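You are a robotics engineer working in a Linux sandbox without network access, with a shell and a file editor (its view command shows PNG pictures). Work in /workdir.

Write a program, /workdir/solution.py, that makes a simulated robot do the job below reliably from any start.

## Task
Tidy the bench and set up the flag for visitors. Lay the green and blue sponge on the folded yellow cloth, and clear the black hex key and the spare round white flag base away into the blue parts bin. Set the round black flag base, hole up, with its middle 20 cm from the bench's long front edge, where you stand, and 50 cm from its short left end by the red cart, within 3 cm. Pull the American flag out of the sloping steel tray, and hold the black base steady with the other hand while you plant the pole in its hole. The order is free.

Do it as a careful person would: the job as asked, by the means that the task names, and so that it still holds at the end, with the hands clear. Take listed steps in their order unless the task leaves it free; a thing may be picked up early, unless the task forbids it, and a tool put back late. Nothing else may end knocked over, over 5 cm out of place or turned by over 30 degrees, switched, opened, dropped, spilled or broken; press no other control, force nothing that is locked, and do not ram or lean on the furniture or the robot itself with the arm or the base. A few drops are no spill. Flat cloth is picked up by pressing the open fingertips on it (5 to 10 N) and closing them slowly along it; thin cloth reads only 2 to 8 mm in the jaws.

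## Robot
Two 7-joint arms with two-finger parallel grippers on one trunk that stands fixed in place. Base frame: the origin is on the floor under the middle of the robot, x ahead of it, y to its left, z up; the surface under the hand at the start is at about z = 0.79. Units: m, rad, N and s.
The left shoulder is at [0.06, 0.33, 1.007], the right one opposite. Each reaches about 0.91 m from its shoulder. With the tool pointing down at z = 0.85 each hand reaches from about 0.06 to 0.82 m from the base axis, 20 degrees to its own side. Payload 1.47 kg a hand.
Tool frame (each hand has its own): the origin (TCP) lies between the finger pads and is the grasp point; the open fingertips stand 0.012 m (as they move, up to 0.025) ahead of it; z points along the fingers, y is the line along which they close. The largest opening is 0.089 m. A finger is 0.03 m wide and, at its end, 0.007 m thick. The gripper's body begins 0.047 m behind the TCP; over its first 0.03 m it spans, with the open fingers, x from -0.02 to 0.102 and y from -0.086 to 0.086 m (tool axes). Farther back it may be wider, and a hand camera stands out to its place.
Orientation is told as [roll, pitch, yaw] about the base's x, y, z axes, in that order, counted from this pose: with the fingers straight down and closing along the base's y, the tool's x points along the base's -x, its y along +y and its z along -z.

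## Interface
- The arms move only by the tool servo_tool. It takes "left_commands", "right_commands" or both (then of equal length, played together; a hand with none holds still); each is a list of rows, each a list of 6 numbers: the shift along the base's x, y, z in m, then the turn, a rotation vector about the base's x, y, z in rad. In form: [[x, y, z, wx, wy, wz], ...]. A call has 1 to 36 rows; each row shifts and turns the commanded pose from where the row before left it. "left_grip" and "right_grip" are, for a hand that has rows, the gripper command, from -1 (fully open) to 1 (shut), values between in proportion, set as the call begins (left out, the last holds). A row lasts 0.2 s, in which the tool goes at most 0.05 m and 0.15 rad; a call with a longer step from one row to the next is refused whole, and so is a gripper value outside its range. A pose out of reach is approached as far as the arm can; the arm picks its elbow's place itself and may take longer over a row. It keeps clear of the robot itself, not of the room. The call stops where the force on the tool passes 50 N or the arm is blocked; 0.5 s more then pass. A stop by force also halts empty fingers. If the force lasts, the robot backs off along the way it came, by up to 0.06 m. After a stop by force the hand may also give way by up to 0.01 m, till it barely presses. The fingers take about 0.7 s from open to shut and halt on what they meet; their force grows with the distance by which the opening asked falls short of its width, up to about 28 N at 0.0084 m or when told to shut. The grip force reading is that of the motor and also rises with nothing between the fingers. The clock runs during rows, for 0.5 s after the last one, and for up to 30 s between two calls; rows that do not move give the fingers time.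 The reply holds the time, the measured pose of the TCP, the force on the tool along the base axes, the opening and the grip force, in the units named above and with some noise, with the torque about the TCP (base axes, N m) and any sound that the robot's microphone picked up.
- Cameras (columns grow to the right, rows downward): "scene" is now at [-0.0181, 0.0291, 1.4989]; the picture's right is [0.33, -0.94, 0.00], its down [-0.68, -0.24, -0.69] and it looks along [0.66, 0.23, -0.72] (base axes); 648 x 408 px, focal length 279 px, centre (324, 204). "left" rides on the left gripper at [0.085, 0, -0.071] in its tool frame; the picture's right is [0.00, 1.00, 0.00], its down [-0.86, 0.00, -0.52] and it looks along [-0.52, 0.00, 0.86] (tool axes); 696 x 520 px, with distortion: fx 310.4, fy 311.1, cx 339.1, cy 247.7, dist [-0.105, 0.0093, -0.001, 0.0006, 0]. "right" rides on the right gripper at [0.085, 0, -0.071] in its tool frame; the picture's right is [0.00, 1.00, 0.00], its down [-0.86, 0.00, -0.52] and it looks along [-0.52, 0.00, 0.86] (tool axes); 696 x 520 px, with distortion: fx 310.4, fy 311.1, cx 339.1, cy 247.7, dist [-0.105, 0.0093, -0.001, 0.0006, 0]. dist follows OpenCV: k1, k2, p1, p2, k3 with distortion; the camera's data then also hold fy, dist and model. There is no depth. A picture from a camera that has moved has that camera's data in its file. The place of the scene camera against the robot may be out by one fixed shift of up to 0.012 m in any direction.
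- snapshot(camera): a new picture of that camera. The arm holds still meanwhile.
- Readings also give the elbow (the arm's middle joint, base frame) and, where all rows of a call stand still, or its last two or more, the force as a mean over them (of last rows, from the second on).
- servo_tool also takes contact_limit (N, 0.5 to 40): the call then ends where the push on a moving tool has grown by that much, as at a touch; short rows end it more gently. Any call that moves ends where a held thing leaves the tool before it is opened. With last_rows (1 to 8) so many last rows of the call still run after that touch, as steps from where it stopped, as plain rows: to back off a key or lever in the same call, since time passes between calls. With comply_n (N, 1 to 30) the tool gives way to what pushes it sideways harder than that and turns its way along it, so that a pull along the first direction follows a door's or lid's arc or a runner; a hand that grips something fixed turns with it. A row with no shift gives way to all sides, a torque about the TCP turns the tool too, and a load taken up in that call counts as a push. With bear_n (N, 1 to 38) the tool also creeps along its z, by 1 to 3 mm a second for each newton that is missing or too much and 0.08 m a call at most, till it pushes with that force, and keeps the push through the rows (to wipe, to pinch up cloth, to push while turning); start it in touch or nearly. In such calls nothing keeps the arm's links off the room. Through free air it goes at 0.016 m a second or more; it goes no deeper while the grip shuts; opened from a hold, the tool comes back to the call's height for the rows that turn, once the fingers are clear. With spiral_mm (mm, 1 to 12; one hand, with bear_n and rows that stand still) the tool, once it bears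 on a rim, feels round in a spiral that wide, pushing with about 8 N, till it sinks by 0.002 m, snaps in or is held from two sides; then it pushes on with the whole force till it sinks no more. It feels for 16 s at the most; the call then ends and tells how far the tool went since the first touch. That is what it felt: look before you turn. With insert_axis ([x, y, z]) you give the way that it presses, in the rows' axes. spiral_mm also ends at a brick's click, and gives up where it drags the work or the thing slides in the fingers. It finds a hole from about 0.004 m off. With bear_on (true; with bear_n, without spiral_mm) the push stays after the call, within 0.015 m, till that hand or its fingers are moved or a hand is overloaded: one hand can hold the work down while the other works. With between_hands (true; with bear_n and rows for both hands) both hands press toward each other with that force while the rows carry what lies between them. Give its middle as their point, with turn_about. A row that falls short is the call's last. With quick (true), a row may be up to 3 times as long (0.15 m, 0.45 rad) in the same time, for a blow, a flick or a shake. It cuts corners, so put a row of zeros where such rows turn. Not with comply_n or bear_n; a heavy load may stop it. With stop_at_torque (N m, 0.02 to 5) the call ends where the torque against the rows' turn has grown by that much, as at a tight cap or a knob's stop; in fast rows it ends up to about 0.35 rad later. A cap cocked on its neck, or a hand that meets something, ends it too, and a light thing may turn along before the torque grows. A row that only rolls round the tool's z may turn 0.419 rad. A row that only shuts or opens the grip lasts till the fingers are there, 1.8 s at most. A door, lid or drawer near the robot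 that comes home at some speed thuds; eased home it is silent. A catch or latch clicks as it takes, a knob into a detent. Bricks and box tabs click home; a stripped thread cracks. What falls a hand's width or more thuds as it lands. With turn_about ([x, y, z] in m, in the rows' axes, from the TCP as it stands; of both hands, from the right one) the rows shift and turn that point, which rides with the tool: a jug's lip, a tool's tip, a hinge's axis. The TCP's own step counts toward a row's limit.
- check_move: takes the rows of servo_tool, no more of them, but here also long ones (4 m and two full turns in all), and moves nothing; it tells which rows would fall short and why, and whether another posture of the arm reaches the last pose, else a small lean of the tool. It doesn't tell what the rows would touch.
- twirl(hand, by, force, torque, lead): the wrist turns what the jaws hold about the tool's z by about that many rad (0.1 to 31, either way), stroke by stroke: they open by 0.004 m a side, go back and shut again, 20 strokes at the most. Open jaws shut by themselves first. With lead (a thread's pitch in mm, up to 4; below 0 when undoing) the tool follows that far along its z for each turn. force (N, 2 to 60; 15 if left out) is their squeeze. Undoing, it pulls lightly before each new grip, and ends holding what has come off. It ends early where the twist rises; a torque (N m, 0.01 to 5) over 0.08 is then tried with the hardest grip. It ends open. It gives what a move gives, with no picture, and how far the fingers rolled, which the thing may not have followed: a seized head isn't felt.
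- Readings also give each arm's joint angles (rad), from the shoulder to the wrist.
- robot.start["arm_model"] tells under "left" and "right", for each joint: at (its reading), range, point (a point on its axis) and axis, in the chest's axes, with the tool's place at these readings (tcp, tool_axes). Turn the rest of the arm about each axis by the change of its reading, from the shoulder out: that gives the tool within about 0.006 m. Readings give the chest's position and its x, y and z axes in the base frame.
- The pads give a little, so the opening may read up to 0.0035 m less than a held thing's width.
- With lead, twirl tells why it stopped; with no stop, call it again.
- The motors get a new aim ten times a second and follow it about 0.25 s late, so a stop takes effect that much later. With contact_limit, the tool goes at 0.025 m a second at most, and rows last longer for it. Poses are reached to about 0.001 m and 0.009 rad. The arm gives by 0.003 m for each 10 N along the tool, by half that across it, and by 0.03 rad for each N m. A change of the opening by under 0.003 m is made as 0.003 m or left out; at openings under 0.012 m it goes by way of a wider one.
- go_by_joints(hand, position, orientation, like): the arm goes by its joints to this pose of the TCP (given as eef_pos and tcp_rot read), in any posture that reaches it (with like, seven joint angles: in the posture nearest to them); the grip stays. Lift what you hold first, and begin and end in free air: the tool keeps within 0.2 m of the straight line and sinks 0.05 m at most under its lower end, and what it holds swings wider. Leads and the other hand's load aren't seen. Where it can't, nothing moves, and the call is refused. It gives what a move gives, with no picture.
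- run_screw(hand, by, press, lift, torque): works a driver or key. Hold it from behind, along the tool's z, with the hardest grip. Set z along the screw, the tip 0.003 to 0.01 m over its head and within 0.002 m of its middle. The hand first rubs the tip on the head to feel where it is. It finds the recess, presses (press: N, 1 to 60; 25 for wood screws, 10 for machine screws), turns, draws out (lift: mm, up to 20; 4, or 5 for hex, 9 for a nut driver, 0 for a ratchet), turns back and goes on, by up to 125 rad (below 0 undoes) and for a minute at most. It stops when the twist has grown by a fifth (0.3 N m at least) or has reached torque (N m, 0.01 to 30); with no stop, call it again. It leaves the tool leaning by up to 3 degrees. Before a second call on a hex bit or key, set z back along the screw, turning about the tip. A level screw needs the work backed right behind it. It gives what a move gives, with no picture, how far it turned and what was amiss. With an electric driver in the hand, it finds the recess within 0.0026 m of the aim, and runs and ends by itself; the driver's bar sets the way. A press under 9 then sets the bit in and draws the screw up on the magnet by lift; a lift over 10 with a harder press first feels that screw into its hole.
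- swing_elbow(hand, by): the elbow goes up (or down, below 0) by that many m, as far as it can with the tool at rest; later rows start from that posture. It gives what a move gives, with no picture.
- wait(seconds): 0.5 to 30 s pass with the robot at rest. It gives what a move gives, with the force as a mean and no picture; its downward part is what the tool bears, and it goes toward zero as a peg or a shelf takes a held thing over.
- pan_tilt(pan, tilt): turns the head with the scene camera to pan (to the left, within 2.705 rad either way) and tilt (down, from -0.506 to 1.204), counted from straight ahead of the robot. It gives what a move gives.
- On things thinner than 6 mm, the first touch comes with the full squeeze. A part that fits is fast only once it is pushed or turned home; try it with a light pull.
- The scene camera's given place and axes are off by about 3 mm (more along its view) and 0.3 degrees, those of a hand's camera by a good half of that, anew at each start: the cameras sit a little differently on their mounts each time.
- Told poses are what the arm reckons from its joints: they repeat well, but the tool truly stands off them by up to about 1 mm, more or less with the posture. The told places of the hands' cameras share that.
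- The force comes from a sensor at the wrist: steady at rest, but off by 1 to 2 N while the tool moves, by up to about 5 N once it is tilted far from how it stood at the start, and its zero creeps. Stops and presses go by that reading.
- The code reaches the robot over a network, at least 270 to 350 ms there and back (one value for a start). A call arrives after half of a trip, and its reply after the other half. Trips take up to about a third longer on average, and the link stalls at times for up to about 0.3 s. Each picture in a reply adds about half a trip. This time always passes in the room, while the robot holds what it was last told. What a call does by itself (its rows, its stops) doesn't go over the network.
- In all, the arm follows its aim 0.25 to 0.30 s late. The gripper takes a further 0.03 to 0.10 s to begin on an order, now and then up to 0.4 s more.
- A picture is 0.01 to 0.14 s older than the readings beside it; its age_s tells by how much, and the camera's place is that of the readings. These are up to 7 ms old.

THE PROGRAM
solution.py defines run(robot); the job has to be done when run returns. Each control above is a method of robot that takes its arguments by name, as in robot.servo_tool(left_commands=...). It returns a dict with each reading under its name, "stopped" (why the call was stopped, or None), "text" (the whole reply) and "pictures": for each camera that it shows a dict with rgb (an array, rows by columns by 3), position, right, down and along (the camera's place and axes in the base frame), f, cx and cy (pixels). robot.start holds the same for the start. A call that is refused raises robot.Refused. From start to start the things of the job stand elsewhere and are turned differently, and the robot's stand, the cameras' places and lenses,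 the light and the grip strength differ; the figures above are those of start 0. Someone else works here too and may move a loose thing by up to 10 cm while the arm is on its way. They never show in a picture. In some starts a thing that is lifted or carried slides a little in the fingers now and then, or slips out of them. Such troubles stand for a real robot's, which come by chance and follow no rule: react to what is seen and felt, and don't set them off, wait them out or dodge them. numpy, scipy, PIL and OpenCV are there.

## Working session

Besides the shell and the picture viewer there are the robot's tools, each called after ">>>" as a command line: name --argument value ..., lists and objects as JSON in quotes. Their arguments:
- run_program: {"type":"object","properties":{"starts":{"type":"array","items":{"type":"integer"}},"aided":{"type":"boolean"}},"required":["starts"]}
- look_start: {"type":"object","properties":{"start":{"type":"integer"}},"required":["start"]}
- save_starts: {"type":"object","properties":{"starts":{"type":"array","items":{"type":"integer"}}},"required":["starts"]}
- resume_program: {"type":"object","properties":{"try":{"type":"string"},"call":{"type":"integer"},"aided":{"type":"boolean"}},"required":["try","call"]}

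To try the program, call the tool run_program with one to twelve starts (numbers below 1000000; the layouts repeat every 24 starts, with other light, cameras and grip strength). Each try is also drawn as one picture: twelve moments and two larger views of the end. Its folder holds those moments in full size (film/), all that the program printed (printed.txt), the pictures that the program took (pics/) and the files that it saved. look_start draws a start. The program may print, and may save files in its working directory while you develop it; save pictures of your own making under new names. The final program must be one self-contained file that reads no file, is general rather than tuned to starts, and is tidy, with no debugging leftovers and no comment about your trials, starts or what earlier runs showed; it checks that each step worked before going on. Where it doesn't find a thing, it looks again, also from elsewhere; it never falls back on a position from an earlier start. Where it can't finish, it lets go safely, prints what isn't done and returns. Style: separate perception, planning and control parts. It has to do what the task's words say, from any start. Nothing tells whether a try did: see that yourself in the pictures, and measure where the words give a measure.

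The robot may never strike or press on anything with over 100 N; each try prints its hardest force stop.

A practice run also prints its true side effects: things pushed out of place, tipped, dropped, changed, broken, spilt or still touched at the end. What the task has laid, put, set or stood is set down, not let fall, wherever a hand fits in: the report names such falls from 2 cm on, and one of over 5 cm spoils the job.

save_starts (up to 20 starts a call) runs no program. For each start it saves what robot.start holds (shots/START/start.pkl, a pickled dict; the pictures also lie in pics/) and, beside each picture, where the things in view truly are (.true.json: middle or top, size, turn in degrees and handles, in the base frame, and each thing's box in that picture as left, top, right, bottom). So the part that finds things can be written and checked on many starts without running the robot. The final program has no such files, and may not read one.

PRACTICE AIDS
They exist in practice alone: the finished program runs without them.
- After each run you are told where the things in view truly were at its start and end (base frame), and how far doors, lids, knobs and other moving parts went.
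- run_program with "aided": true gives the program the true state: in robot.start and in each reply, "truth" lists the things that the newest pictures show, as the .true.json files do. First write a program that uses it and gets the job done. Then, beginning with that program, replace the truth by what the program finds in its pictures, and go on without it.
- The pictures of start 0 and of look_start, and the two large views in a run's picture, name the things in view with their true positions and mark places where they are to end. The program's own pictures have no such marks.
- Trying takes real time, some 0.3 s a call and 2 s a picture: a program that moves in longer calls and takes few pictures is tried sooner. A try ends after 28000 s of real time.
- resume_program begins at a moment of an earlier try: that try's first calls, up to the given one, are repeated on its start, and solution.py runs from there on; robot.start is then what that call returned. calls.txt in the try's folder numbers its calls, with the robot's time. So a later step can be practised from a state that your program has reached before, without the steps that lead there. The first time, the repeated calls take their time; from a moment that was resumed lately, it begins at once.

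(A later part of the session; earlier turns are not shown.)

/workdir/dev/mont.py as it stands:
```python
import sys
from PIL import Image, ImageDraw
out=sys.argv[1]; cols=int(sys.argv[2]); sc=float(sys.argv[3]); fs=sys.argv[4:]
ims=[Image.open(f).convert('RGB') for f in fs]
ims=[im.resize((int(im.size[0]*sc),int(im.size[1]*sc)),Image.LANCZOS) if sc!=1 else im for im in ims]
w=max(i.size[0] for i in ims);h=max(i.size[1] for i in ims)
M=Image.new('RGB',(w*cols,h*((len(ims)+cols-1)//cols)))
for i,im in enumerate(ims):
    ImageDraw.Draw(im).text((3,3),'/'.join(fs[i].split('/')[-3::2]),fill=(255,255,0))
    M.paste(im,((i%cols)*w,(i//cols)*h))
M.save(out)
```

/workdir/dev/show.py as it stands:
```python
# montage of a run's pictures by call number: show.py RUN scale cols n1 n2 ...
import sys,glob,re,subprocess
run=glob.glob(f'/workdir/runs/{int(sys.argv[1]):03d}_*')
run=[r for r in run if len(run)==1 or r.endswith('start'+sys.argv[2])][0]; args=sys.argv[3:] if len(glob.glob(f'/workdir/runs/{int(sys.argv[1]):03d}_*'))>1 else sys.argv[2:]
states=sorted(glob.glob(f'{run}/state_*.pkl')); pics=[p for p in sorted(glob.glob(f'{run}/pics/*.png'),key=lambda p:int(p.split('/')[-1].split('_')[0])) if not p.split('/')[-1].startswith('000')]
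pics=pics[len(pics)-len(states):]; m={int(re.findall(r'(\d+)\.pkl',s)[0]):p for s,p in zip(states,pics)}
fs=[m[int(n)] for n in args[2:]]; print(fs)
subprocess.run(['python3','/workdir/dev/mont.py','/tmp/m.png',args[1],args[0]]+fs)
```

>>> save_starts --starts '[195,196,197,198,199,200,201,202,203,216,217,218,219,220,221,222,223,224,225,226]'

```text
shots/195: start.pkl, pics/000_scene.true.json, pics/000_right.true.json, pics/000_left.true.json
shots/196: start.pkl, pics/000_scene.true.json, pics/000_right.true.json, pics/000_left.true.json
shots/197: start.pkl, pics/000_scene.true.json, pics/000_right.true.json, pics/000_left.true.json
shots/198: start.pkl, pics/000_scene.true.json, pics/000_right.true.json, pics/000_left.true.json
shots/199: start.pkl, pics/000_scene.true.json, pics/000_right.true.json, pics/000_left.true.json
shots/200: start.pkl, pics/000_scene.true.json, pics/000_right.true.json, pics/000_left.true.json
shots/201: start.pkl, pics/000_scene.true.json, pics/000_right.true.json, pics/000_left.true.json
shots/202: start.pkl, pics/000_scene.true.json, pics/000_right.true.json, pics/000_left.true.json
shots/203: start.pkl, pics/000_scene.true.json, pics/000_right.true.json, pics/000_left.true.json
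shots/216: start.pkl, pics/000_scene.true.json, pics/000_right.true.json, pics/000_left.true.json
shots/217: start.pkl, pics/000_scene.true.json, pics/000_right.true.json, pics/000_left.true.json
shots/218: start.pkl, pics/000_scene.true.json, pics/000_right.true.json, pics/000_left.true.json
shots/219: start.pkl, pics/000_scene.true.json, pics/000_right.true.json, pics/000_left.true.json
shots/220: start.pkl, pics/000_scene.true.json, pics/000_right.true.json, pics/000_left.true.json
shots/221: start.pkl, pics/000_scene.true.json, pics/000_right.true.json, pics/000_left.true.json
shots/222: start.pkl, pics/000_scene.true.json, pics/000_right.true.json, pics/000_left.true.json
shots/223: start.pkl, pics/000_scene.true.json, pics/000_right.true.json, pics/000_left.true.json
shots/224: start.pkl, pics/000_scene.true.json, pics/000_right.true.json, pics/000_left.true.json
shots/225: start.pkl, pics/000_scene.true.json, pics/000_right.true.json, pics/000_left.true.json
shots/226: start.pkl, pics/000_scene.true.json, pics/000_right.true.json, pics/000_left.true.json
```

>>> save_starts --starts '[227,240,241,242,243,244,245,246,247,248,249,250,251,264,265,266,267,268,269,270]'

```text
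shots/227: start.pkl, pics/000_scene.true.json, pics/000_right.true.json, pics/000_left.true.json
shots/240: start.pkl, pics/000_scene.true.json, pics/000_right.true.json, pics/000_left.true.json
shots/241: start.pkl, pics/000_scene.true.json, pics/000_right.true.json, pics/000_left.true.json
shots/242: start.pkl, pics/000_scene.true.json, pics/000_right.true.json, pics/000_left.true.json
shots/243: start.pkl, pics/000_scene.true.json, pics/000_right.true.json, pics/000_left.true.json
shots/244: start.pkl, pics/000_scene.true.json, pics/000_right.true.json, pics/000_left.true.json
shots/245: start.pkl, pics/000_scene.true.json, pics/000_right.true.json, pics/000_left.true.json
shots/246: start.pkl, pics/000_scene.true.json, pics/000_right.true.json, pics/000_left.true.json
shots/247: start.pkl, pics/000_scene.true.json, pics/000_right.true.json, pics/000_left.true.json
shots/248: start.pkl, pics/000_scene.true.json, pics/000_right.true.json, pics/000_left.true.json
shots/249: start.pkl, pics/000_scene.true.json, pics/000_right.true.json, pics/000_left.true.json
shots/250: start.pkl, pics/000_scene.true.json, pics/000_right.true.json, pics/000_left.true.json
shots/251: start.pkl, pics/000_scene.true.json, pics/000_right.true.json, pics/000_left.true.json
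shots/264: start.pkl, pics/000_scene.true.json, pics/000_right.true.json, pics/000_left.true.json
shots/265: start.pkl, pics/000_scene.true.json, pics/000_right.true.json, pics/000_left.true.json
shots/266: start.pkl, pics/000_scene.true.json, pics/000_right.true.json, pics/000_left.true.json
shots/267: start.pkl, pics/000_scene.true.json, pics/000_right.true.json, pics/000_left.true.json
shots/268: start.pkl, pics/000_scene.true.json, pics/000_right.true.json, pics/000_left.true.json
shots/269: start.pkl, pics/000_scene.true.json, pics/000_right.true.json, pics/000_left.true.json
shots/270: start.pkl, pics/000_scene.true.json, pics/000_right.true.json, pics/000_left.true.json
```

```bash
cd /workdir; grep -v "snap\|servo\|go_by\|route\|arrived" runs/044_start107/log.txt | cut -c1-220 | sed -n 48,140p
```

```text
[112] stripes [-0.9] left [0.6473 0.4066 0.82  ]
[112] fallen fit 2 2.66 [7, 9]
[112] pole fallen [0.6729 0.2381 0.7916] [0.0504 0.9986 0.0129] centre [0.6799 0.3769 0.7934] truth ([0.68, 0.379, 0.794], 90) [0.465, -0.018, 0.797]
[112] PLAN drag left  cost 0.64 [0.623  0.4408 0.8165] z [ 0.  0. -1.] x [-0. -1.  0.] back [0.   0.   0.11] q [-0.19  0.38 -0.    1.66  0.    1.1  -1.77]
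[121] stripes [0.] right [0.6457 0.3625 0.82  ]
[121] fallen fit 1 0.0 [3]
[124] stripes [-0.9] left [0.6469 0.4053 0.82  ]
[124] fallen fit 2 0.44 [3, 8]
[124] pole fallen [0.6721 0.2373 0.7784] [-0.1172  0.5018  0.857 ] centre [0.6558 0.3071 0.8975] truth ([0.68, 0.379, 0.794], 90) [0.465, -0.018, 0.797]
[126] stripes [0.9] left [0.6506 0.394  0.82  ]
[126] fallen fit 3 1.23 [3, 8, 7]
[126] pole fallen [0.6752 0.2395 0.7866] [-0.3075  0.5745  0.7585] centre [0.6325 0.3193 0.8921] truth ([0.68, 0.379, 0.794], 90) [0.465, -0.018, 0.797]
[128] stripes [-1.9] left [0.6629 0.4082 0.82  ]
[128] fallen fit 3 4.12 [8, 7, 9]
[128] pole fallen [0.6717 0.2387 0.7944] [0.0565 0.9984 0.0063] centre [0.6796 0.3775 0.7953] truth ([0.68, 0.379, 0.794], 90) [0.465, -0.018, 0.797]
[128] PLAN drag left  cost 0.96 [0.6231 0.4426 0.8195] z [ 0.    0.26 -0.97] x [-0.   -0.97 -0.26] back [0.   0.   0.11] q [-0.09  0.36 -0.02  1.71 -0.29  1.07 -1.54]
[138] stripes [0.] right [0.6434 0.3645 0.82  ]
[138] fallen fit 1 0.0 [3]
[141] stripes [-0.9] left [0.6496 0.4068 0.82  ]
[141] fallen fit 2 0.4 [3, 9]
[141] pole fallen [0.6718 0.2375 0.7811] [-0.1199  0.507   0.8536] centre [0.6552 0.3079 0.8998] truth ([0.68, 0.379, 0.794], 90) [0.465, -0.018, 0.797]
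[143] stripes [0.9] left [0.6508 0.3945 0.82  ]
[143] fallen fit 3 1.17 [3, 9, 10]
[143] pole fallen [0.6743 0.2395 0.7882] [-0.3056  0.5779  0.7567] centre [0.6318 0.3198 0.8934] truth ([0.68, 0.379, 0.794], 90) [0.465, -0.018, 0.797]
[145] stripes [-1.9] left [0.6606 0.4072 0.82  ]
[145] fallen fit 3 4.04 [9, 10, 9]
[145] pole fallen [0.6714 0.239  0.7946] [ 0.0587  0.9983 -0.    ] centre [0.6795 0.3777 0.7945] truth ([0.68, 0.379, 0.794], 90) [0.465, -0.018, 0.797]
[145] PLAN drag left  cost 1.03 [0.5933 0.4439 0.8165] z [ 0.  0. -1.] x [-0. -1.  0.] back [0.   0.   0.11] q [-0.21  0.28 -0.    1.8   0.    1.06 -1.78]
[155] stripes [0.] right [0.6448 0.3646 0.82  ]
[155] fallen fit 1 0.0 [3]
[158] stripes [-0.9] left [0.65   0.4068 0.82  ]
[158] fallen fit 2 0.42 [3, 10]
[158] pole fallen [0.6721 0.2347 0.7796] [-0.1211  0.5101  0.8516] centre [0.6552 0.3056 0.898 ] truth ([0.68, 0.379, 0.794], 90) [0.465, -0.018, 0.797]
[160] stripes [0.9] left [0.6506 0.3943 0.82  ]
[160] fallen fit 3 1.18 [3, 10, 8]
[160] pole fallen [0.673  0.24   0.7912] [-0.3032  0.5803  0.7559] centre [0.6309 0.3207 0.8963] truth ([0.68, 0.379, 0.794], 90) [0.465, -0.018, 0.797]
[162] stripes [-1.9] left [0.6627 0.408  0.82  ]
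[162] fallen fit 3 4.07 [10, 8, 8]
[162] pole fallen [0.6712 0.2391 0.7951] [ 0.0614  0.9981 -0.0067] centre [0.6798 0.3778 0.7942] truth ([0.68, 0.379, 0.794], 90) [0.465, -0.018, 0.797]
[162] PLAN drag left  cost 1.04 [0.6236 0.4424 0.8165] z [ 0.  0. -1.] x [0.5  0.87 0.  ] back [0.   0.   0.11] q [-0.2   0.38 -0.    1.66  0.    1.1   0.85]
[172] stripes [0.] left None
[175] stripes [0.] right None
[178] stripes [0.] left [0.6388 0.3865 0.82  ]
[178] fallen fit 1 0.0 [9]
[180] stripes [-0.9] left [0.6488 0.4078 0.82  ]
[180] fallen fit 2 1.8 [9, 9]
[180] pole fallen [0.6709 0.2398 0.7946] [0.0561 0.9984 0.0113] centre [0.6787 0.3785 0.7962] truth ([0.68, 0.379, 0.794], 90) [0.465, -0.018, 0.797]
[182] stripes [0.9] left [0.6502 0.394  0.82  ]
[182] fallen fit 3 3.06 [9, 9, 10]
[182] pole fallen [0.6708 0.2381 0.7946] [0.0561 0.9984 0.0113] centre [0.6786 0.3769 0.7961] truth ([0.68, 0.379, 0.794], 90) [0.465, -0.018, 0.797]
[182] PLAN drag left  cost 0.97 [0.6425 0.4408 0.8195] z [ 0.13  0.22 -0.97] x [-0.48 -0.84 -0.26] back [-0.0185 -0.0321  0.11  ] q [-0.05  0.26 -0.02  1.87 -0.27  0.88 -2.  ]
[191] stripes [0.] right [0.6408 0.3694 0.82  ]
[191] fallen fit 1 0.0 [3]
[194] stripes [-0.9] left [0.648  0.4052 0.82  ]
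[194] fallen fit 2 2.21 [3, 9]
[194] pole fallen [0.6679 0.2316 0.7985] [0.0721 0.9974 0.0057] centre [0.6779 0.3703 0.7993] truth ([0.681, 0.377, 0.793], 90) [0.465, -0.018, 0.797]
[196] stripes [0.9] left [0.6517 0.3924 0.82  ]
[196] fallen fit 3 3.47 [3, 9, 7]
[196] pole fallen [0.6679 0.2322 0.7985] [0.0721 0.9974 0.0057] centre [0.6779 0.3709 0.7993] truth ([0.681, 0.377, 0.793], 90) [0.465, -0.018, 0.797]
[196] PLAN drag left  cost 0.73 [0.6225 0.436  0.8165] z [ 0.  0. -1.] x [0. 1. 0.] back [0.   0.   0.11] q [-0.19  0.37 -0.    1.67  0.    1.1   1.38]
[205] stripes [0.] left None
[208] stripes [0.] right None
[211] stripes [0.] left [0.6407 0.3861 0.82  ]
[211] fallen fit 1 0.0 [10]
[213] stripes [-0.9] left [0.6484 0.4061 0.82  ]
[213] fallen fit 2 1.8 [10, 8]
[213] pole fallen [0.6704 0.2376 0.7942] [0.0726 0.9973 0.0069] centre [0.6805 0.3762 0.7951] truth ([0.681, 0.377, 0.793], 90) [0.465, -0.018, 0.797]
[215] stripes [0.9] left [0.6519 0.3929 0.82  ]
[215] fallen fit 3 3.04 [10, 8, 9]
[215] pole fallen [0.6704 0.2365 0.7941] [0.0726 0.9973 0.0069] centre [0.6805 0.3751 0.7951] truth ([0.681, 0.377, 0.793], 90) [0.465, -0.018, 0.797]
[215] PLAN drag left  cost 1.01 [0.6255 0.4411 0.8195] z [ 0.13  0.22 -0.97] x [-0.48 -0.84 -0.26] back [0.   0.   0.11] q [-0.1   0.28 -0.03  1.85 -0.26  0.87 -2.07]
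[224] stripes [0.] right [0.6443 0.3636 0.82  ]
[224] fallen fit 1 0.0 [2]
[227] stripes [-0.9] left [0.649  0.4053 0.82  ]
[227] fallen fit 2 2.19 [2, 9]
[227] pole fallen [0.6676 0.2311 0.7984] [0.0695 0.9975 0.0157] centre [0.6772 0.3697 0.8006] truth ([0.681, 0.377, 0.793], 90) [0.465, -0.018, 0.797]
[229] stripes [0.9] left [0.6524 0.3931 0.82  ]
[229] fallen fit 3 3.39 [2, 9, 10]
[229] pole fallen [0.6675 0.2299 0.7984] [0.0695 0.9975 0.0157] centre [0.6771 0.3686 0.8006] truth ([0.681, 0.377, 0.793], 90) [0.465, -0.018, 0.797]
[229] PLAN drag left  cost 1.01 [0.5916 0.4357 0.8165] z [ 0.  0. -1.] x [0. 1. 0.] back [0.   0.   0.11] q [-0.2   0.27 -0.    1.81  0.    1.05  1.37]
[238] stripes [0.] left None
[241] stripes [0.] right None
[244] stripes [0.] left [0.6398 0.3861 0.82  ]
[244] fallen fit 1 0.0 [9]
[246] stripes [-0.9] left [0.6489 0.4062 0.82  ]
[246] fallen fit 2 1.8 [9, 9]
[246] pole fallen [0.6698 0.238  0.7955] [0.074  0.9972 0.005 ] centre [0.68   0.3766 0.7962] truth ([0.681, 0.377, 0.793], 90) [0.465, -0.018, 0.797]
[248] stripes [0.9] left [0.6522 0.3931 0.82  ]
[248] fallen fit 3 3.05 [9, 9, 8]
[248] pole fallen [0.6696 0.2366 0.7955] [0.074  0.9972 0.005 ] centre [0.6799 0.3752 0.7962] truth ([0.681, 0.377, 0.793], 90) [0.465, -0.018, 0.797]
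[248] PLAN drag left  cost 1.05 [0.6246 0.4404 0.8165] z [ 0.  0. -1.] x [ 0.5  -0.87  0.  ] back [0.   0.   0.11] q [-0.19  0.38 -0.    1.65  0.    1.1  -1.24]
[258] rate bin 0.9703247480403135
[258] rate sponge 0.9533101045296167
```

View /workdir/runs/044_start107/film.png

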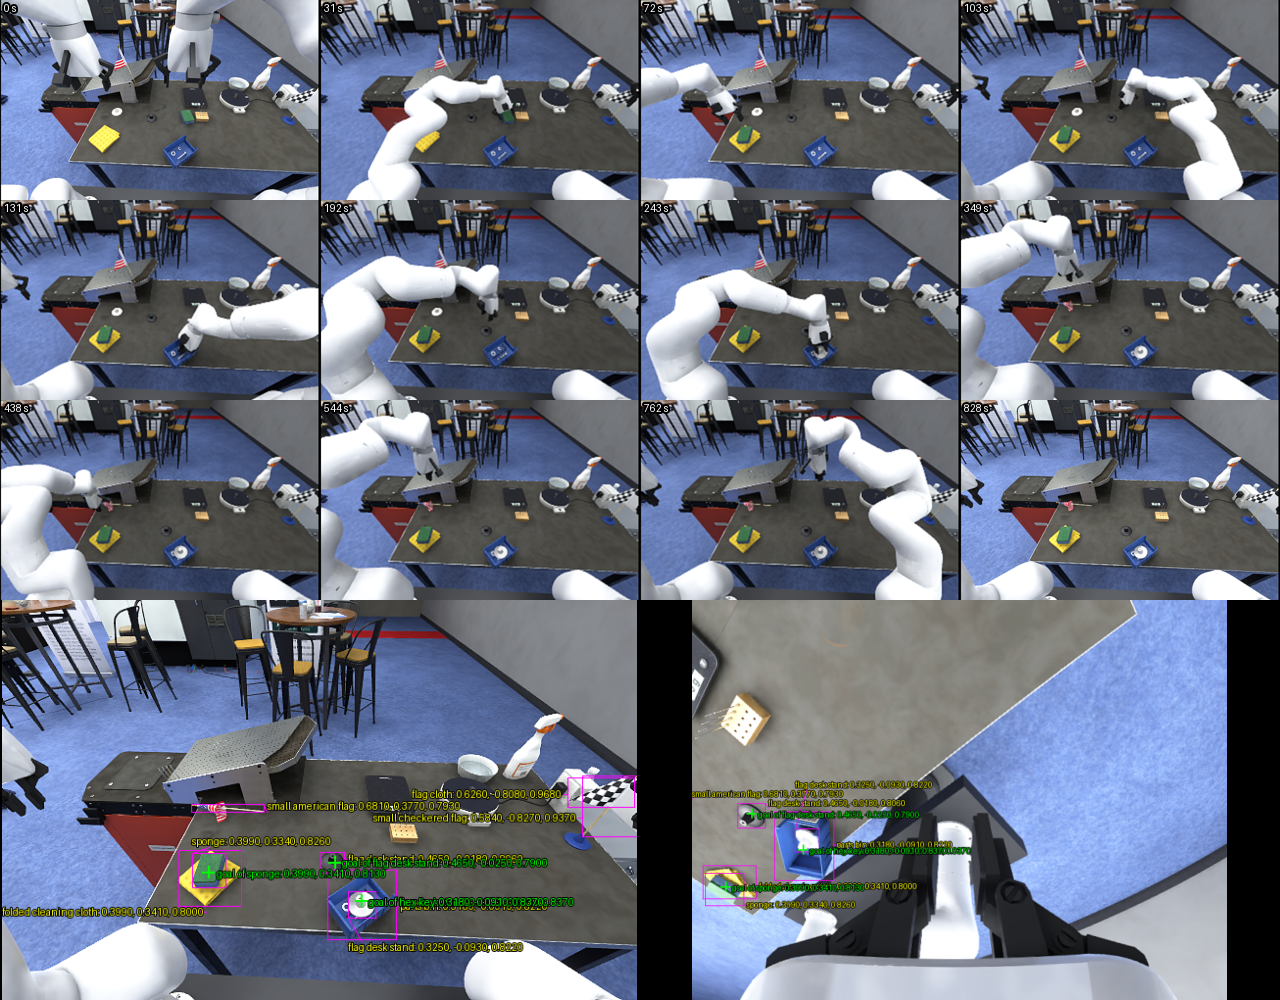

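```bash
cd /workdir; grep -n "in tray" runs/044_start107/log.txt; awk '/in tray/{f=1} f' runs/044_start107/log.txt | cut -c1-230 | sed -n 1,64p; python3 dev/show.py 044 107 0.9 2 112 124 128 180
```

```text
154:[100] pole in tray [0.7279 0.1979 0.948 ] [-0.0089  0.2559  0.9667] centre [0.7266 0.2335 1.0824] truth ([0.728, 0.232, 1.081], 15) [0.465, -0.018, 0.797]
[100] pole in tray [0.7279 0.1979 0.948 ] [-0.0089  0.2559  0.9667] centre [0.7266 0.2335 1.0824] truth ([0.728, 0.232, 1.081], 15) [0.465, -0.018, 0.797]
[100] PLAN pole left  cost 0.74 [0.719  0.2233 1.0523] z [ 0.72  0.02 -0.69] x [-0.64 -0.36 -0.68] back [-0.0632 -0.0014  0.0301] q [ 0.22 -0.04 -0.03  2.1  -0.5   0.31 -2.17]
[101]    servo l {'left_grip': 0.24} p [0.577  0.2495 1.1061] w 0.0338 gf 0.0 F [ 0.7 -0.1 -1.2] t 260.8 cpu 35  
[102]    go_by l  p [0.6558 0.2224 1.0816] w 0.0338 gf 0.0 F [ 0.9 -0.2 -1.2] t 267.4 cpu 35  
[103]    snap left
[103] pole line rival 0.0 0.0609 0.61 seen 0.1 off 0.0003 slope -0.003
[104]    servo l {'contact_limit': 3} p [0.7189 0.2238 1.0539] w 0.0338 gf 0.0 F [ 0.8 -0.4 -1. ] t 272.6 cpu 35  
[105]    servo l {'left_grip': 1.0} p [0.7188 0.2233 1.0537] w 0.0047 gf 25.9 F [ 0.4 -1.1 -1.1] t 274.8 cpu 35  
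[106]    servo l {'contact_limit': 12} p [0.7186 0.2388 1.111 ] w 0.0047 gf 25.7 F [ 0.4 -0.3 -1.2] t 278.9 cpu 35  
[107]    servo l  p [0.5993 0.2393 1.1109] w 0.0 gf 22.9 F [ 0.2 -0.6 -1.2] t 281.5 cpu 35 STOP stopped in row 9 (left hand): the held thing left the tool; the commanded pose is now the measured one ['heard: thud']
[107] PRINT With the flag: the left hand lost what it held.
[108]    servo l {'left_grip': 0.55} p [0.5992 0.2393 1.1109] w 0.0202 gf 0.1 F [ 0.8 -0.5 -1. ] t 283.4 cpu 35  
[109]    go_by l  p [ 0.3265 -0.0176  1.0981] w 0.0202 gf 0.0 F [ 0.5  0.  -0.5] t 286.1 cpu 35  
[110]    snap left
[110] stripes [0.] left [0.6282 0.3738 0.82  ]
[110] fallen fit 1 0.0 [7]
[111]    go_by l  p [0.5425 0.4815 1.1282] w 0.0202 gf 0.0 F [-0.2  0.3 -0.1] t 293.0 cpu 36  
[112]    snap left
[112] stripes [-0.9] left [0.6473 0.4066 0.82  ]
[112] fallen fit 2 2.66 [7, 9]
[112] pole fallen [0.6729 0.2381 0.7916] [0.0504 0.9986 0.0129] centre [0.6799 0.3769 0.7934] truth ([0.68, 0.379, 0.794], 90) [0.465, -0.018, 0.797]
[112] PLAN drag left  cost 0.64 [0.623  0.4408 0.8165] z [ 0.  0. -1.] x [-0. -1.  0.] back [0.   0.   0.11] q [-0.19  0.38 -0.    1.66  0.    1.1  -1.77]
[113]    servo l {'left_grip': 1.0} p [0.5425 0.4814 1.1279] w 0.0 gf 23.0 F [ 0.   0.  -0.5] t 300.4 cpu 40  
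[114]    go_by l  p [0.6233 0.4406 0.9268] w 0.0 gf 22.9 F [-0.2  0.4 -0.2] t 305.7 cpu 41  
[115]    servo l {'contact_limit': 4} p [0.6232 0.4411 0.8354] w 0.0 gf 22.5 F [0.3 0.  0. ] t 311.6 cpu 41  
[116]    servo l {'contact_limit': 3.5} p [0.6231 0.4412 0.814 ] w 0.0 gf 22.7 F [0.1 0.2 0.5] t 317.5 cpu 41 STOP stopped in row 25 (left hand): the force on the tool changed by as much as was asked; the commanded pose now lies o
[117]    servo l {'contact_limit': 8} p [0.5528 0.4449 0.8142] w 0.0 gf 22.9 F [ 0.1  0.2 -0.1] t 322.1 cpu 41  
[118]    servo l {'contact_limit': 6} p [0.553  0.4448 0.9268] w 0.0 gf 22.2 F [-0.2  0.1 -0.5] t 327.8 cpu 41  
[119]    go_by l  p [0.3299 0.57   1.1566] w 0.0 gf 22.6 F [-0.2  0.2  0.1] t 331.1 cpu 41  
[120]    go_by r  p [ 0.533  -0.1378  1.0979] w 0.018 gf 0.1 F [ 0.3  0.  -0.6] t 334.6 cpu 41  
[121]    snap right
[121] stripes [0.] right [0.6457 0.3625 0.82  ]
[121] fallen fit 1 0.0 [3]
[122]    go_by r  p [ 0.3307 -0.5696  1.1566] w 0.018 gf 0.0 F [ 0.1 -0.1 -0.6] t 339.0 cpu 41  
[123]    go_by l  p [0.5605 0.4696 1.1279] w 0.0 gf 23.0 F [ 0.   0.1 -0.2] t 342.3 cpu 41  
[124]    snap left
[124] stripes [-0.9] left [0.6469 0.4053 0.82  ]
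[124] fallen fit 2 0.44 [3, 8]
[124] pole fallen [0.6721 0.2373 0.7784] [-0.1172  0.5018  0.857 ] centre [0.6558 0.3071 0.8975] truth ([0.68, 0.379, 0.794], 90) [0.465, -0.018, 0.797]
[125]    go_by l  p [0.5663 0.2891 1.1088] w 0.0 gf 23.1 F [ 0.2  0.3 -0.4] t 349.3 cpu 42  
[126]    snap left
[126] stripes [0.9] left [0.6506 0.394  0.82  ]
[126] fallen fit 3 1.23 [3, 8, 7]
[126] pole fallen [0.6752 0.2395 0.7866] [-0.3075  0.5745  0.7585] centre [0.6325 0.3193 0.8921] truth ([0.68, 0.379, 0.794], 90) [0.465, -0.018, 0.797]
[127]    go_by l  p [0.6665 0.4388 1.1374] w 0.0 gf 22.2 F [ 0.  -0.2 -0.2] t 355.3 cpu 43  
[128]    snap left
[128] stripes [-1.9] left [0.6629 0.4082 0.82  ]
[128] fallen fit 3 4.12 [8, 7, 9]
[128] pole fallen [0.6717 0.2387 0.7944] [0.0565 0.9984 0.0063] centre [0.6796 0.3775 0.7953] truth ([0.68, 0.379, 0.794], 90) [0.465, -0.018, 0.797]
[128] PLAN drag left  cost 0.96 [0.6231 0.4426 0.8195] z [ 0.    0.26 -0.97] x [-0.   -0.97 -0.26] back [0.   0.   0.11] q [-0.09  0.36 -0.02  1.71 -0.29  1.07 -1.54]
[129]    servo l {'left_grip': 1.0} p [0.6664 0.4387 1.1376] w 0.0 gf 22.5 F [ 0.2  0.3 -0.1] t 362.6 cpu 48  
[130]    go_by l  p [0.6575 0.4556 1.057 ] w 0.0 gf 22.8 F [0.1 0.1 0. ] t 366.3 cpu 48  
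[131]    go_by l  p [0.6231 0.4426 0.9303] w 0.0 gf 22.9 F [0.8 0.1 0.2] t 368.2 cpu 48  
[132]    servo l {'contact_limit': 4} p [0.6232 0.4429 0.836 ] w 0.0 gf 22.6 F [ 0.3 -0.4  0. ] t 373.9 cpu 48  
[133]    servo l {'contact_limit': 3.5} p [0.6234 0.4426 0.8168] w 0.0 gf 22.5 F [0.3 0.  0.3] t 379.4 cpu 48 STOP stopped in row 23 (left hand): the force on the tool changed by as much as was asked; the commanded pose now lies o
[134]    servo l {'contact_limit': 8} p [0.5528 0.4468 0.8172] w 0.0 gf 22.8 F [ 0.3 -0.1 -0.1] t 384.0 cpu 48  
[135]    servo l {'contact_limit': 6} p [0.5527 0.4465 0.9296] w 0.0 gf 22.7 F [ 0.5 -0.1 -0.3] t 389.6 cpu 48  
[136]    go_by l  p [0.3304 0.5702 1.1571] w 0.0 gf 22.9 F [0.3 0.2 0. ] t 392.9 cpu 49  
[137]    go_by r  p [ 0.5333 -0.1376  1.0981] w 0.018 gf 0.0 F [ 0.6 -0.2 -1.1] t 396.4 cpu 49  
[138]    snap right
[138] stripes [0.] right [0.6434 0.3645 0.82  ]
[138] fallen fit 1 0.0 [3]
[139]    go_by r  p [ 0.331  -0.5696  1.1566] w 0.018 gf 0.1 F [ 0.2  0.1 -0.9] t 401.2 cpu 49  
[140]    go_by l  p [0.5587 0.4724 1.1284] w 0.0 gf 23.4 F [ 0.1  0.2 -0.2] t 404.5 cpu 49  
['/workdir/runs/044_start107/pics/143_left.png', '/workdir/runs/044_start107/pics/157_left.png', '/workdir/runs/044_start107/pics/162_left.png', '/workdir/runs/044_start107/pics/221_left.png']
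```

View /tmp/m.png

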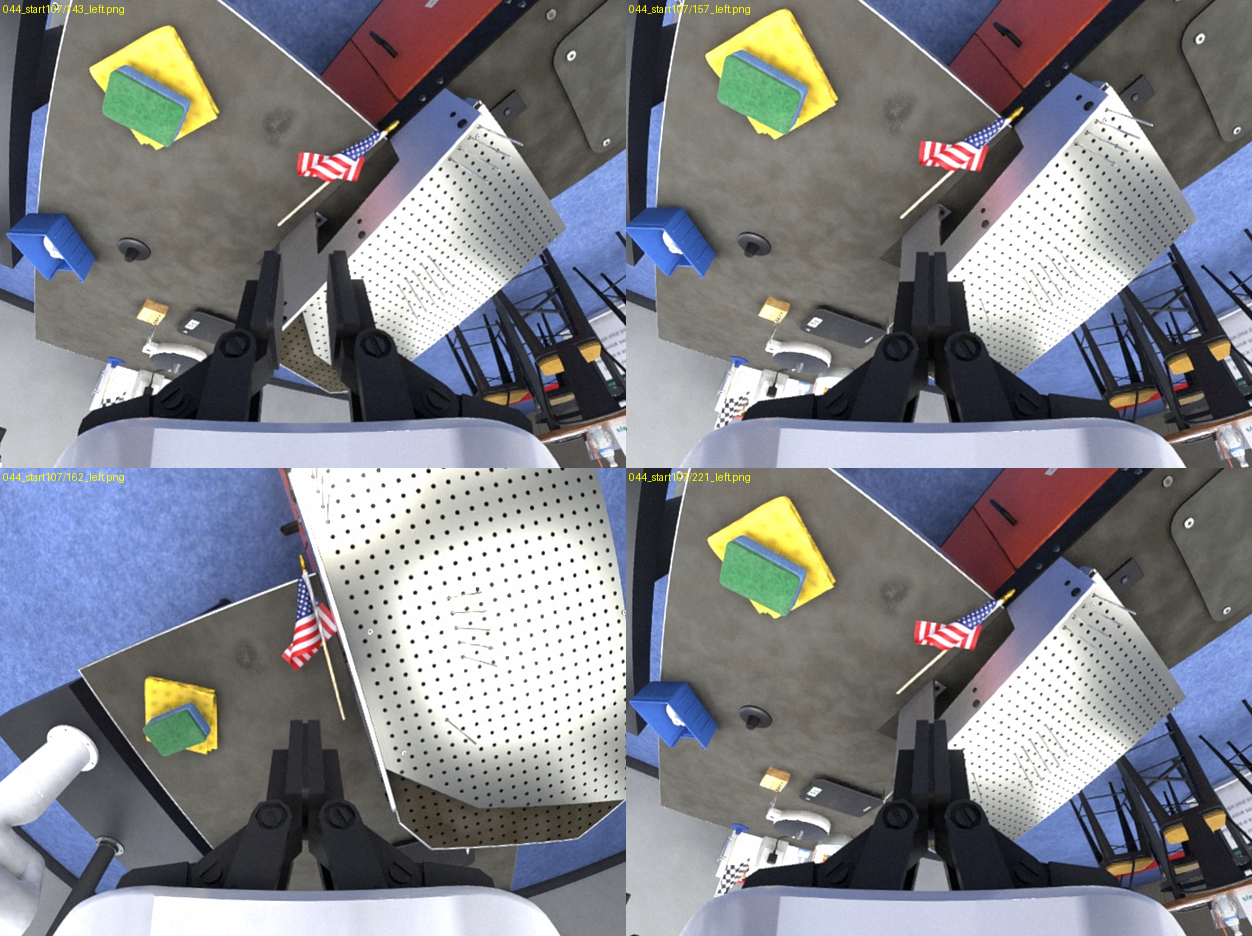

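```bash
cd /workdir; for f in $(grep -l "With the flag: the left hand lost" runs/*/log.txt); do echo "== $f"; grep -B1 "With the flag: the left hand lost" $f | grep -v PRINT | grep -v '^--' | cut -c1-110; grep "^\[  0\] bench" $f | cut -c1-60;  awk '/With the flag: the left hand lost/{f=1} f&&/pole fallen/{l=$0} f&&/PLAN/{print l; print; f=0}' $f | cut -c1-130; tail -1 $(dirname $f)/printed.txt; done
```

```text
== runs/027_start3/log.txt
[ 13]    go_by l  p [0.5101 0.0025 1.0247] w 0.0 gf 14.9 F [-7.4 -1.5 -5.1] t 328.8 cpu 8 STOP stopped (left h

[ 16] PLAN flag left  cost 2.55 [0.6908 0.0531 0.82  ] z [ 0.08 -0.55 -0.83] x [ 0.12 -0.82  0.56] back [0.   0.   0.11] q [-0.24 
{}
== runs/028_start8/log.txt
[ 14]    servo l {'left_grip': 0.33} p [ 0.5287 -0.0166  1.0101] w 0.0301 gf 0.1 F [-0.3  0.2 -0.6] t 296.0 cp

[ 24] PLAN flag left  cost 5.14 [ 0.5365 -0.0171  0.82  ] z [ 0.48  0.28 -0.83] x [0.72 0.42 0.56] back [0.   0.   0.11] q [ 0.42 
{'flag': 'too many tries failed'}
== runs/030_start8/log.txt
[ 14]    servo l {'left_grip': 0.33} p [ 0.5303 -0.0153  1.0101] w 0.0301 gf 0.1 F [0.  0.  0.2] t 295.1 cpu 7

[ 24] PLAN flag left  cost 4.25 [ 0.4981 -0.0551  0.8609] z [-0.65 -0.18 -0.74] x [-0.71 -0.2   0.67] back [0.   0.   0.11] q [ 0.
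{}
== runs/031_start34/log.txt
[102]    go_by l  p [ 0.5376 -0.0581  0.9952] w 0.0 gf 22.6 F [-0.9 -0.5  0. ] t 273.0 cpu 27 STOP stopped (le
[  0] bench [0.4112 0.4393 0.79  ] -0.25 goal [ 0.613  -0.06

[114] PLAN flag left  cost 1.41 [0.6684 0.0181 0.8195] z [ 0.03 -0.67 -0.74] x [ 0.04 -0.74  0.67] back [0.   0.   0.11] q [-0.38 
The bench is tidy and the flag stands.
== runs/032_start27/log.txt
[111]    servo l  p [ 0.4985 -0.0603  0.989 ] w 0.0 gf 20.9 F [ 0.3 -0.6 -0.5] t 305.9 cpu 45 STOP stopped in 
[  0] bench [0.3139 0.4394 0.79  ] -0.25 goal [ 0.5157 -0.06

[123] PLAN flag relay right  cost 0.51 [ 0.5747 -0.1007  0.8266] z [ 0.36 -0.11 -0.93] x [ 0.89 -0.27  0.37] back [0.   0.   0.11]
The bench is tidy and the flag stands.
== runs/032_start53/log.txt
[ 99]    go_by l  p [0.5859 0.3054 1.0709] w 0.0 gf 21.4 F [ 0.1 -1.9  1.7] t 259.5 cpu 35 STOP stopped (left 
[  0] bench [0.262 0.692 0.79 ] 0.0 goal [0.466 0.188 0.79 ]
Not done: planting the flag (too many tries failed).
== runs/034_start53/log.txt
[ 36]    go_by l  p [0.3742 0.1269 0.9932] w 0.0 gf 22.5 F [ 0.1 -0.4  0.3] t 358.8 cpu 15 STOP stopped (left 

[ 56] PLAN flag left  cost 2.4 [0.2974 0.0887 0.82  ] z [ 0.15  0.54 -0.83] x [0.22 0.8  0.56] back [-0.0217 -0.077   0.11  ] q [ 
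{}
== runs/035_start53/log.txt
[ 54]    servo l {'left_grip': 0.33} p [0.5949 0.3335 1.0698] w 0.0299 gf 0.1 F [ 0.2 -0.6  0.1] t 406.9 cpu 1
[102]    servo l {'left_grip': 0.33} p [0.4832 0.1338 1.0102] w 0.0299 gf 0.1 F [ 0.1 -0.4  0.4] t 543.0 cpu 2
[124]    servo l {'left_grip': 0.33} p [0.4248 0.264  1.0099] w 0.0299 gf 0.0 F [ 0.3 -0.2  0.5] t 602.1 cpu 3
[140]    servo l {'contact_limit': 6} p [0.5247 0.2679 0.8989] w 0.0 gf 22.3 F [0.1 0.  0.1] t 644.8 cpu 41 ST
[ 60] pole fallen [0.5108 0.3917 0.7921] [ 0.9783 -0.2071  0.0098] centre [0.6468 0.3629 0.7935] truth ([0.645, 0.36, 0.793], 90) 
[ 60] PLAN pole left  cost 0.08 [0.6369 0.365  0.8197] z [ 0.38 -0.08 -0.92] x [-0.9   0.19 -0.38] back [0.   0.   0.11] q [-0.11 
[110] pole fallen [0.4574 0.1275 0.7918] [ 0.9181 -0.3881  0.0807] centre [0.585  0.0735 0.803 ] truth ([0.587, 0.07, 0.803], 86) 
[110] PLAN pole left  cost 3.6 [0.5364 0.0941 0.8197] z [-0.35  0.15 -0.92] x [-0.85  0.36  0.38] back [0.   0.   0.11] q [ 0.07  
[130] pole fallen [0.4327 0.2204 0.7932] [ 0.8868  0.461  -0.0331] centre [0.556  0.2845 0.7886] truth ([0.559, 0.284, 0.793], 90)
[130] PLAN pole left  cost 2.21 [0.5244 0.2681 0.82  ] z [-0.43 -0.22 -0.88] x [-0.78 -0.4   0.48] back [0.   0.   0.11] q [-0.51 
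[148] pole fallen [0.4099 0.2361 0.7919] [ 0.9088  0.4167 -0.023 ] centre [0.5362 0.294  0.7887] truth ([0.539, 0.294, 0.793], 90)
[148] PLAN pole left  cost 1.92 [0.5037 0.2791 0.82  ] z [-0.43 -0.2  -0.88] x [-0.8  -0.37  0.47] back [0.   0.   0.11] q [-0.54 
{}
== runs/036_start8/log.txt
[ 14]    servo l {'left_grip': 0.33} p [ 0.5089 -0.0662  0.9905] w 0.0301 gf 0.0 F [-0.4  0.1 -0.3] t 298.2 cp
[ 24] pole fallen [ 0.4771 -0.0163  0.7901] [ 0.9325 -0.3611  0.0047] centre [ 0.6067 -0.0665  0.7907] truth ([0.607, -0.068, 0.79
[ 24] PLAN pole right  cost 0.03 [ 0.599  -0.0635  0.8197] z [-0.35  0.13 -0.93] x [ 0.87 -0.34 -0.37] back [0.   0.   0.11] q [0.
{'flag': 'too many tries failed'}
== runs/037_start8/log.txt
[ 14]    servo l {'left_grip': 0.33} p [ 0.5093 -0.0661  0.99  ] w 0.0301 gf 0.0 F [-0.4 -0.3 -0.4] t 297.8 cp
[ 57]    servo l {'left_grip': 0.33} p [0.6106 0.1337 1.0901] w 0.0301 gf 0.1 F [-0.2 -0.2  0. ] t 422.5 cpu 2
[ 77]    servo l {'left_grip': 0.33} p [ 0.4289 -0.115   0.9906] w 0.0301 gf 0.1 F [-0.6 -0.6  0.3] t 479.7 cp
[119]    servo l {'left_grip': 0.33} p [0.5602 0.234  1.0902] w 0.0301 gf 0.1 F [-0.4 -0.4  0.5] t 602.2 cpu 4
[138]    servo l {'left_grip': 0.33} p [ 0.6087 -0.1855  1.0395] w 0.0301 gf 0.0 F [ 0.3 -0.4  0.3] t 655.4 cp
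[ 21] pole fallen [0.453  0.0003 0.7906] [ 0.9438 -0.3304  0.0018] centre [ 0.5842 -0.0456  0.7908] truth ([0.584, -0.047, 0.793],
[ 21] PLAN pole right  cost 0.67 [ 0.5749 -0.0423  0.8197] z [ 0.36 -0.12 -0.93] x [-0.87  0.31 -0.38] back [0.   0.   0.11] q [ 0
[ 64] pole fallen [0.4803 0.1779 0.7916] [ 0.9769 -0.2137  0.0004] centre [0.6161 0.1482 0.7916] truth ([0.616, 0.147, 0.793], 90)
[ 64] PLAN pole left  cost 3.04 [0.5659 0.1592 0.82  ] z [-0.44  0.1  -0.89] x [-0.87  0.19  0.45] back [0.   0.   0.11] q [-0.02 
[ 84] pole fallen [ 0.4531 -0.1097  0.8012] [ 0.9307  0.3643 -0.0328] centre [ 0.5825 -0.059   0.7966] truth ([0.582, -0.06, 0.799
[ 84] PLAN pole left  cost 0.54 [ 0.5739 -0.0624  0.8195] z [ 0.32  0.13 -0.94] x [-0.87 -0.34 -0.34] back [0.   0.   0.11] q [ 0.
[125] pole fallen [0.4421 0.2934 0.7912] [ 0.9995 -0.0313  0.0035] centre [0.581  0.289  0.7916] truth ([0.579, 0.288, 0.793], 90)
[125] PLAN pole left  cost 2.52 [0.5446 0.2902 0.82  ] z [-0.45  0.01 -0.89] x [-0.89  0.03  0.45] back [0.   0.   0.11] q [-0.37 
[144] pole fallen [ 0.4748 -0.0443  0.8294] [ 0.759  -0.6363 -0.1378] centre [ 0.5803 -0.1327  0.8103] truth ([0.581, -0.134, 0.81
[144] PLAN pole right  cost 0.04 [ 0.5763 -0.1294  0.8381] z [-0.38  0.32 -0.87] x [ 0.66 -0.56 -0.5 ] back [0.   0.   0.11] q [0.
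{}
== runs/038_start75/log.txt
[178]    servo l  p [ 0.5066 -0.0673  0.9874] w 0.0 gf 23.0 F [-0.2  0.   0.1] t 461.3 cpu 65 STOP stopped in 
[196]    servo l {'contact_limit': 10} p [ 0.6276 -0.0611  0.868 ] w 0.0003 gf 27.1 F [-0.3 -0.3 -0.2] t 510.7
[  0] bench [0.3121 0.4397 0.79  ] -0.25 goal [ 0.5139 -0.06
[186] pole fallen [ 0.5014 -0.0926  0.8017] [ 0.9695  0.2438 -0.0261] centre [ 0.6362 -0.0587  0.7981] truth ([0.637, -0.058, 0.79
[186] PLAN pole left  cost 0.07 [ 0.6272 -0.061   0.8196] z [ 0.34  0.09 -0.94] x [-0.91 -0.23 -0.35] back [0.   0.   0.11] q [ 0.
[208] pole fallen [ 0.4918 -0.0401  0.8012] [ 0.9903 -0.1367 -0.0231] centre [ 0.6295 -0.0591  0.7979] truth ([0.632, -0.058, 0.79
[208] PLAN pole left  cost 0.07 [ 0.6202 -0.0578  0.8196] z [ 0.35 -0.05 -0.94] x [-0.93  0.13 -0.35] back [0.   0.   0.11] q [ 0.
Not done: putting the white base in the bin (the white base was not found).
== runs/038_start83/log.txt
[119]    go_by l  p [0.3968 0.02   1.0012] w 0.0 gf 22.6 F [ 0.2 -0.3  0. ] t 335.7 cpu 63 STOP stopped (left 
[  0] bench [0.262 0.485 0.79 ] -0.25 goal [ 0.4638 -0.0199 
[132] pole fallen [ 0.5224 -0.0549  0.7914] [-0.1305  0.9914  0.0089] centre [0.5042 0.083  0.7926] truth ([0.504, 0.087, 0.793], 
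[132] PLAN pole left  cost 1.94 [0.509  0.0468 0.82  ] z [ 0.06 -0.44 -0.9 ] x [ 0.12 -0.89  0.45] back [0.   0.   0.11] q [ 0.42 
The bench is tidy and the flag stands.
== runs/044_start106/log.txt
[100]    go_by l  p [ 0.5669 -0.0371  0.9978] w 0.0 gf 22.5 F [-1.3 -0.5 -3.1] t 262.4 cpu 32 STOP stopped (le
[141]    servo l {'contact_limit': 10} p [0.7193 0.0634 0.8492] w 0.0 gf 22.3 F [ 0.3 -0.4  0.4] t 369.5 cpu 4
[  0] bench [0.41 0.43 0.79] 0.0 goal [ 0.614 -0.074  0.79 ]
[131] pole fallen [ 0.6987 -0.042   0.7959] [0.1655 0.9862 0.0033] centre [0.7217 0.0951 0.7964] truth ([0.723, 0.096, 0.793], 90)
[131] PLAN pole left  cost 1.36 [0.7165 0.0644 0.8196] z [-0.11 -0.66 -0.75] x [-0.12 -0.74  0.67] back [0.   0.   0.11] q [-0.25 
[172] pole fallen [ 0.7001 -0.0455  0.7965] [0.1601 0.9871 0.0079] centre [0.7223 0.0917 0.7976] truth ([0.725, 0.093, 0.793], 90)
[172] PLAN pole left  cost 1.38 [0.7173 0.0609 0.8196] z [-0.11 -0.65 -0.75] x [-0.12 -0.74  0.66] back [0.   0.   0.11] q [-0.24 
The bench is tidy and the flag stands.
== runs/044_start107/log.txt
[107]    servo l  p [0.5993 0.2393 1.1109] w 0.0 gf 22.9 F [ 0.2 -0.6 -1.2] t 281.5 cpu 35 STOP stopped in row
[  0] bench [0.2628 0.487  0.79  ] -0.25 goal [ 0.4646 -0.01
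[112] pole fallen [0.6729 0.2381 0.7916] [0.0504 0.9986 0.0129] centre [0.6799 0.3769 0.7934] truth ([0.68, 0.379, 0.794], 90) [0.
[112] PLAN drag left  cost 0.64 [0.623  0.4408 0.8165] z [ 0.  0. -1.] x [-0. -1.  0.] back [0.   0.   0.11] q [-0.19  0.38 -0.   
Not done: planting the flag (too many tries failed).
```

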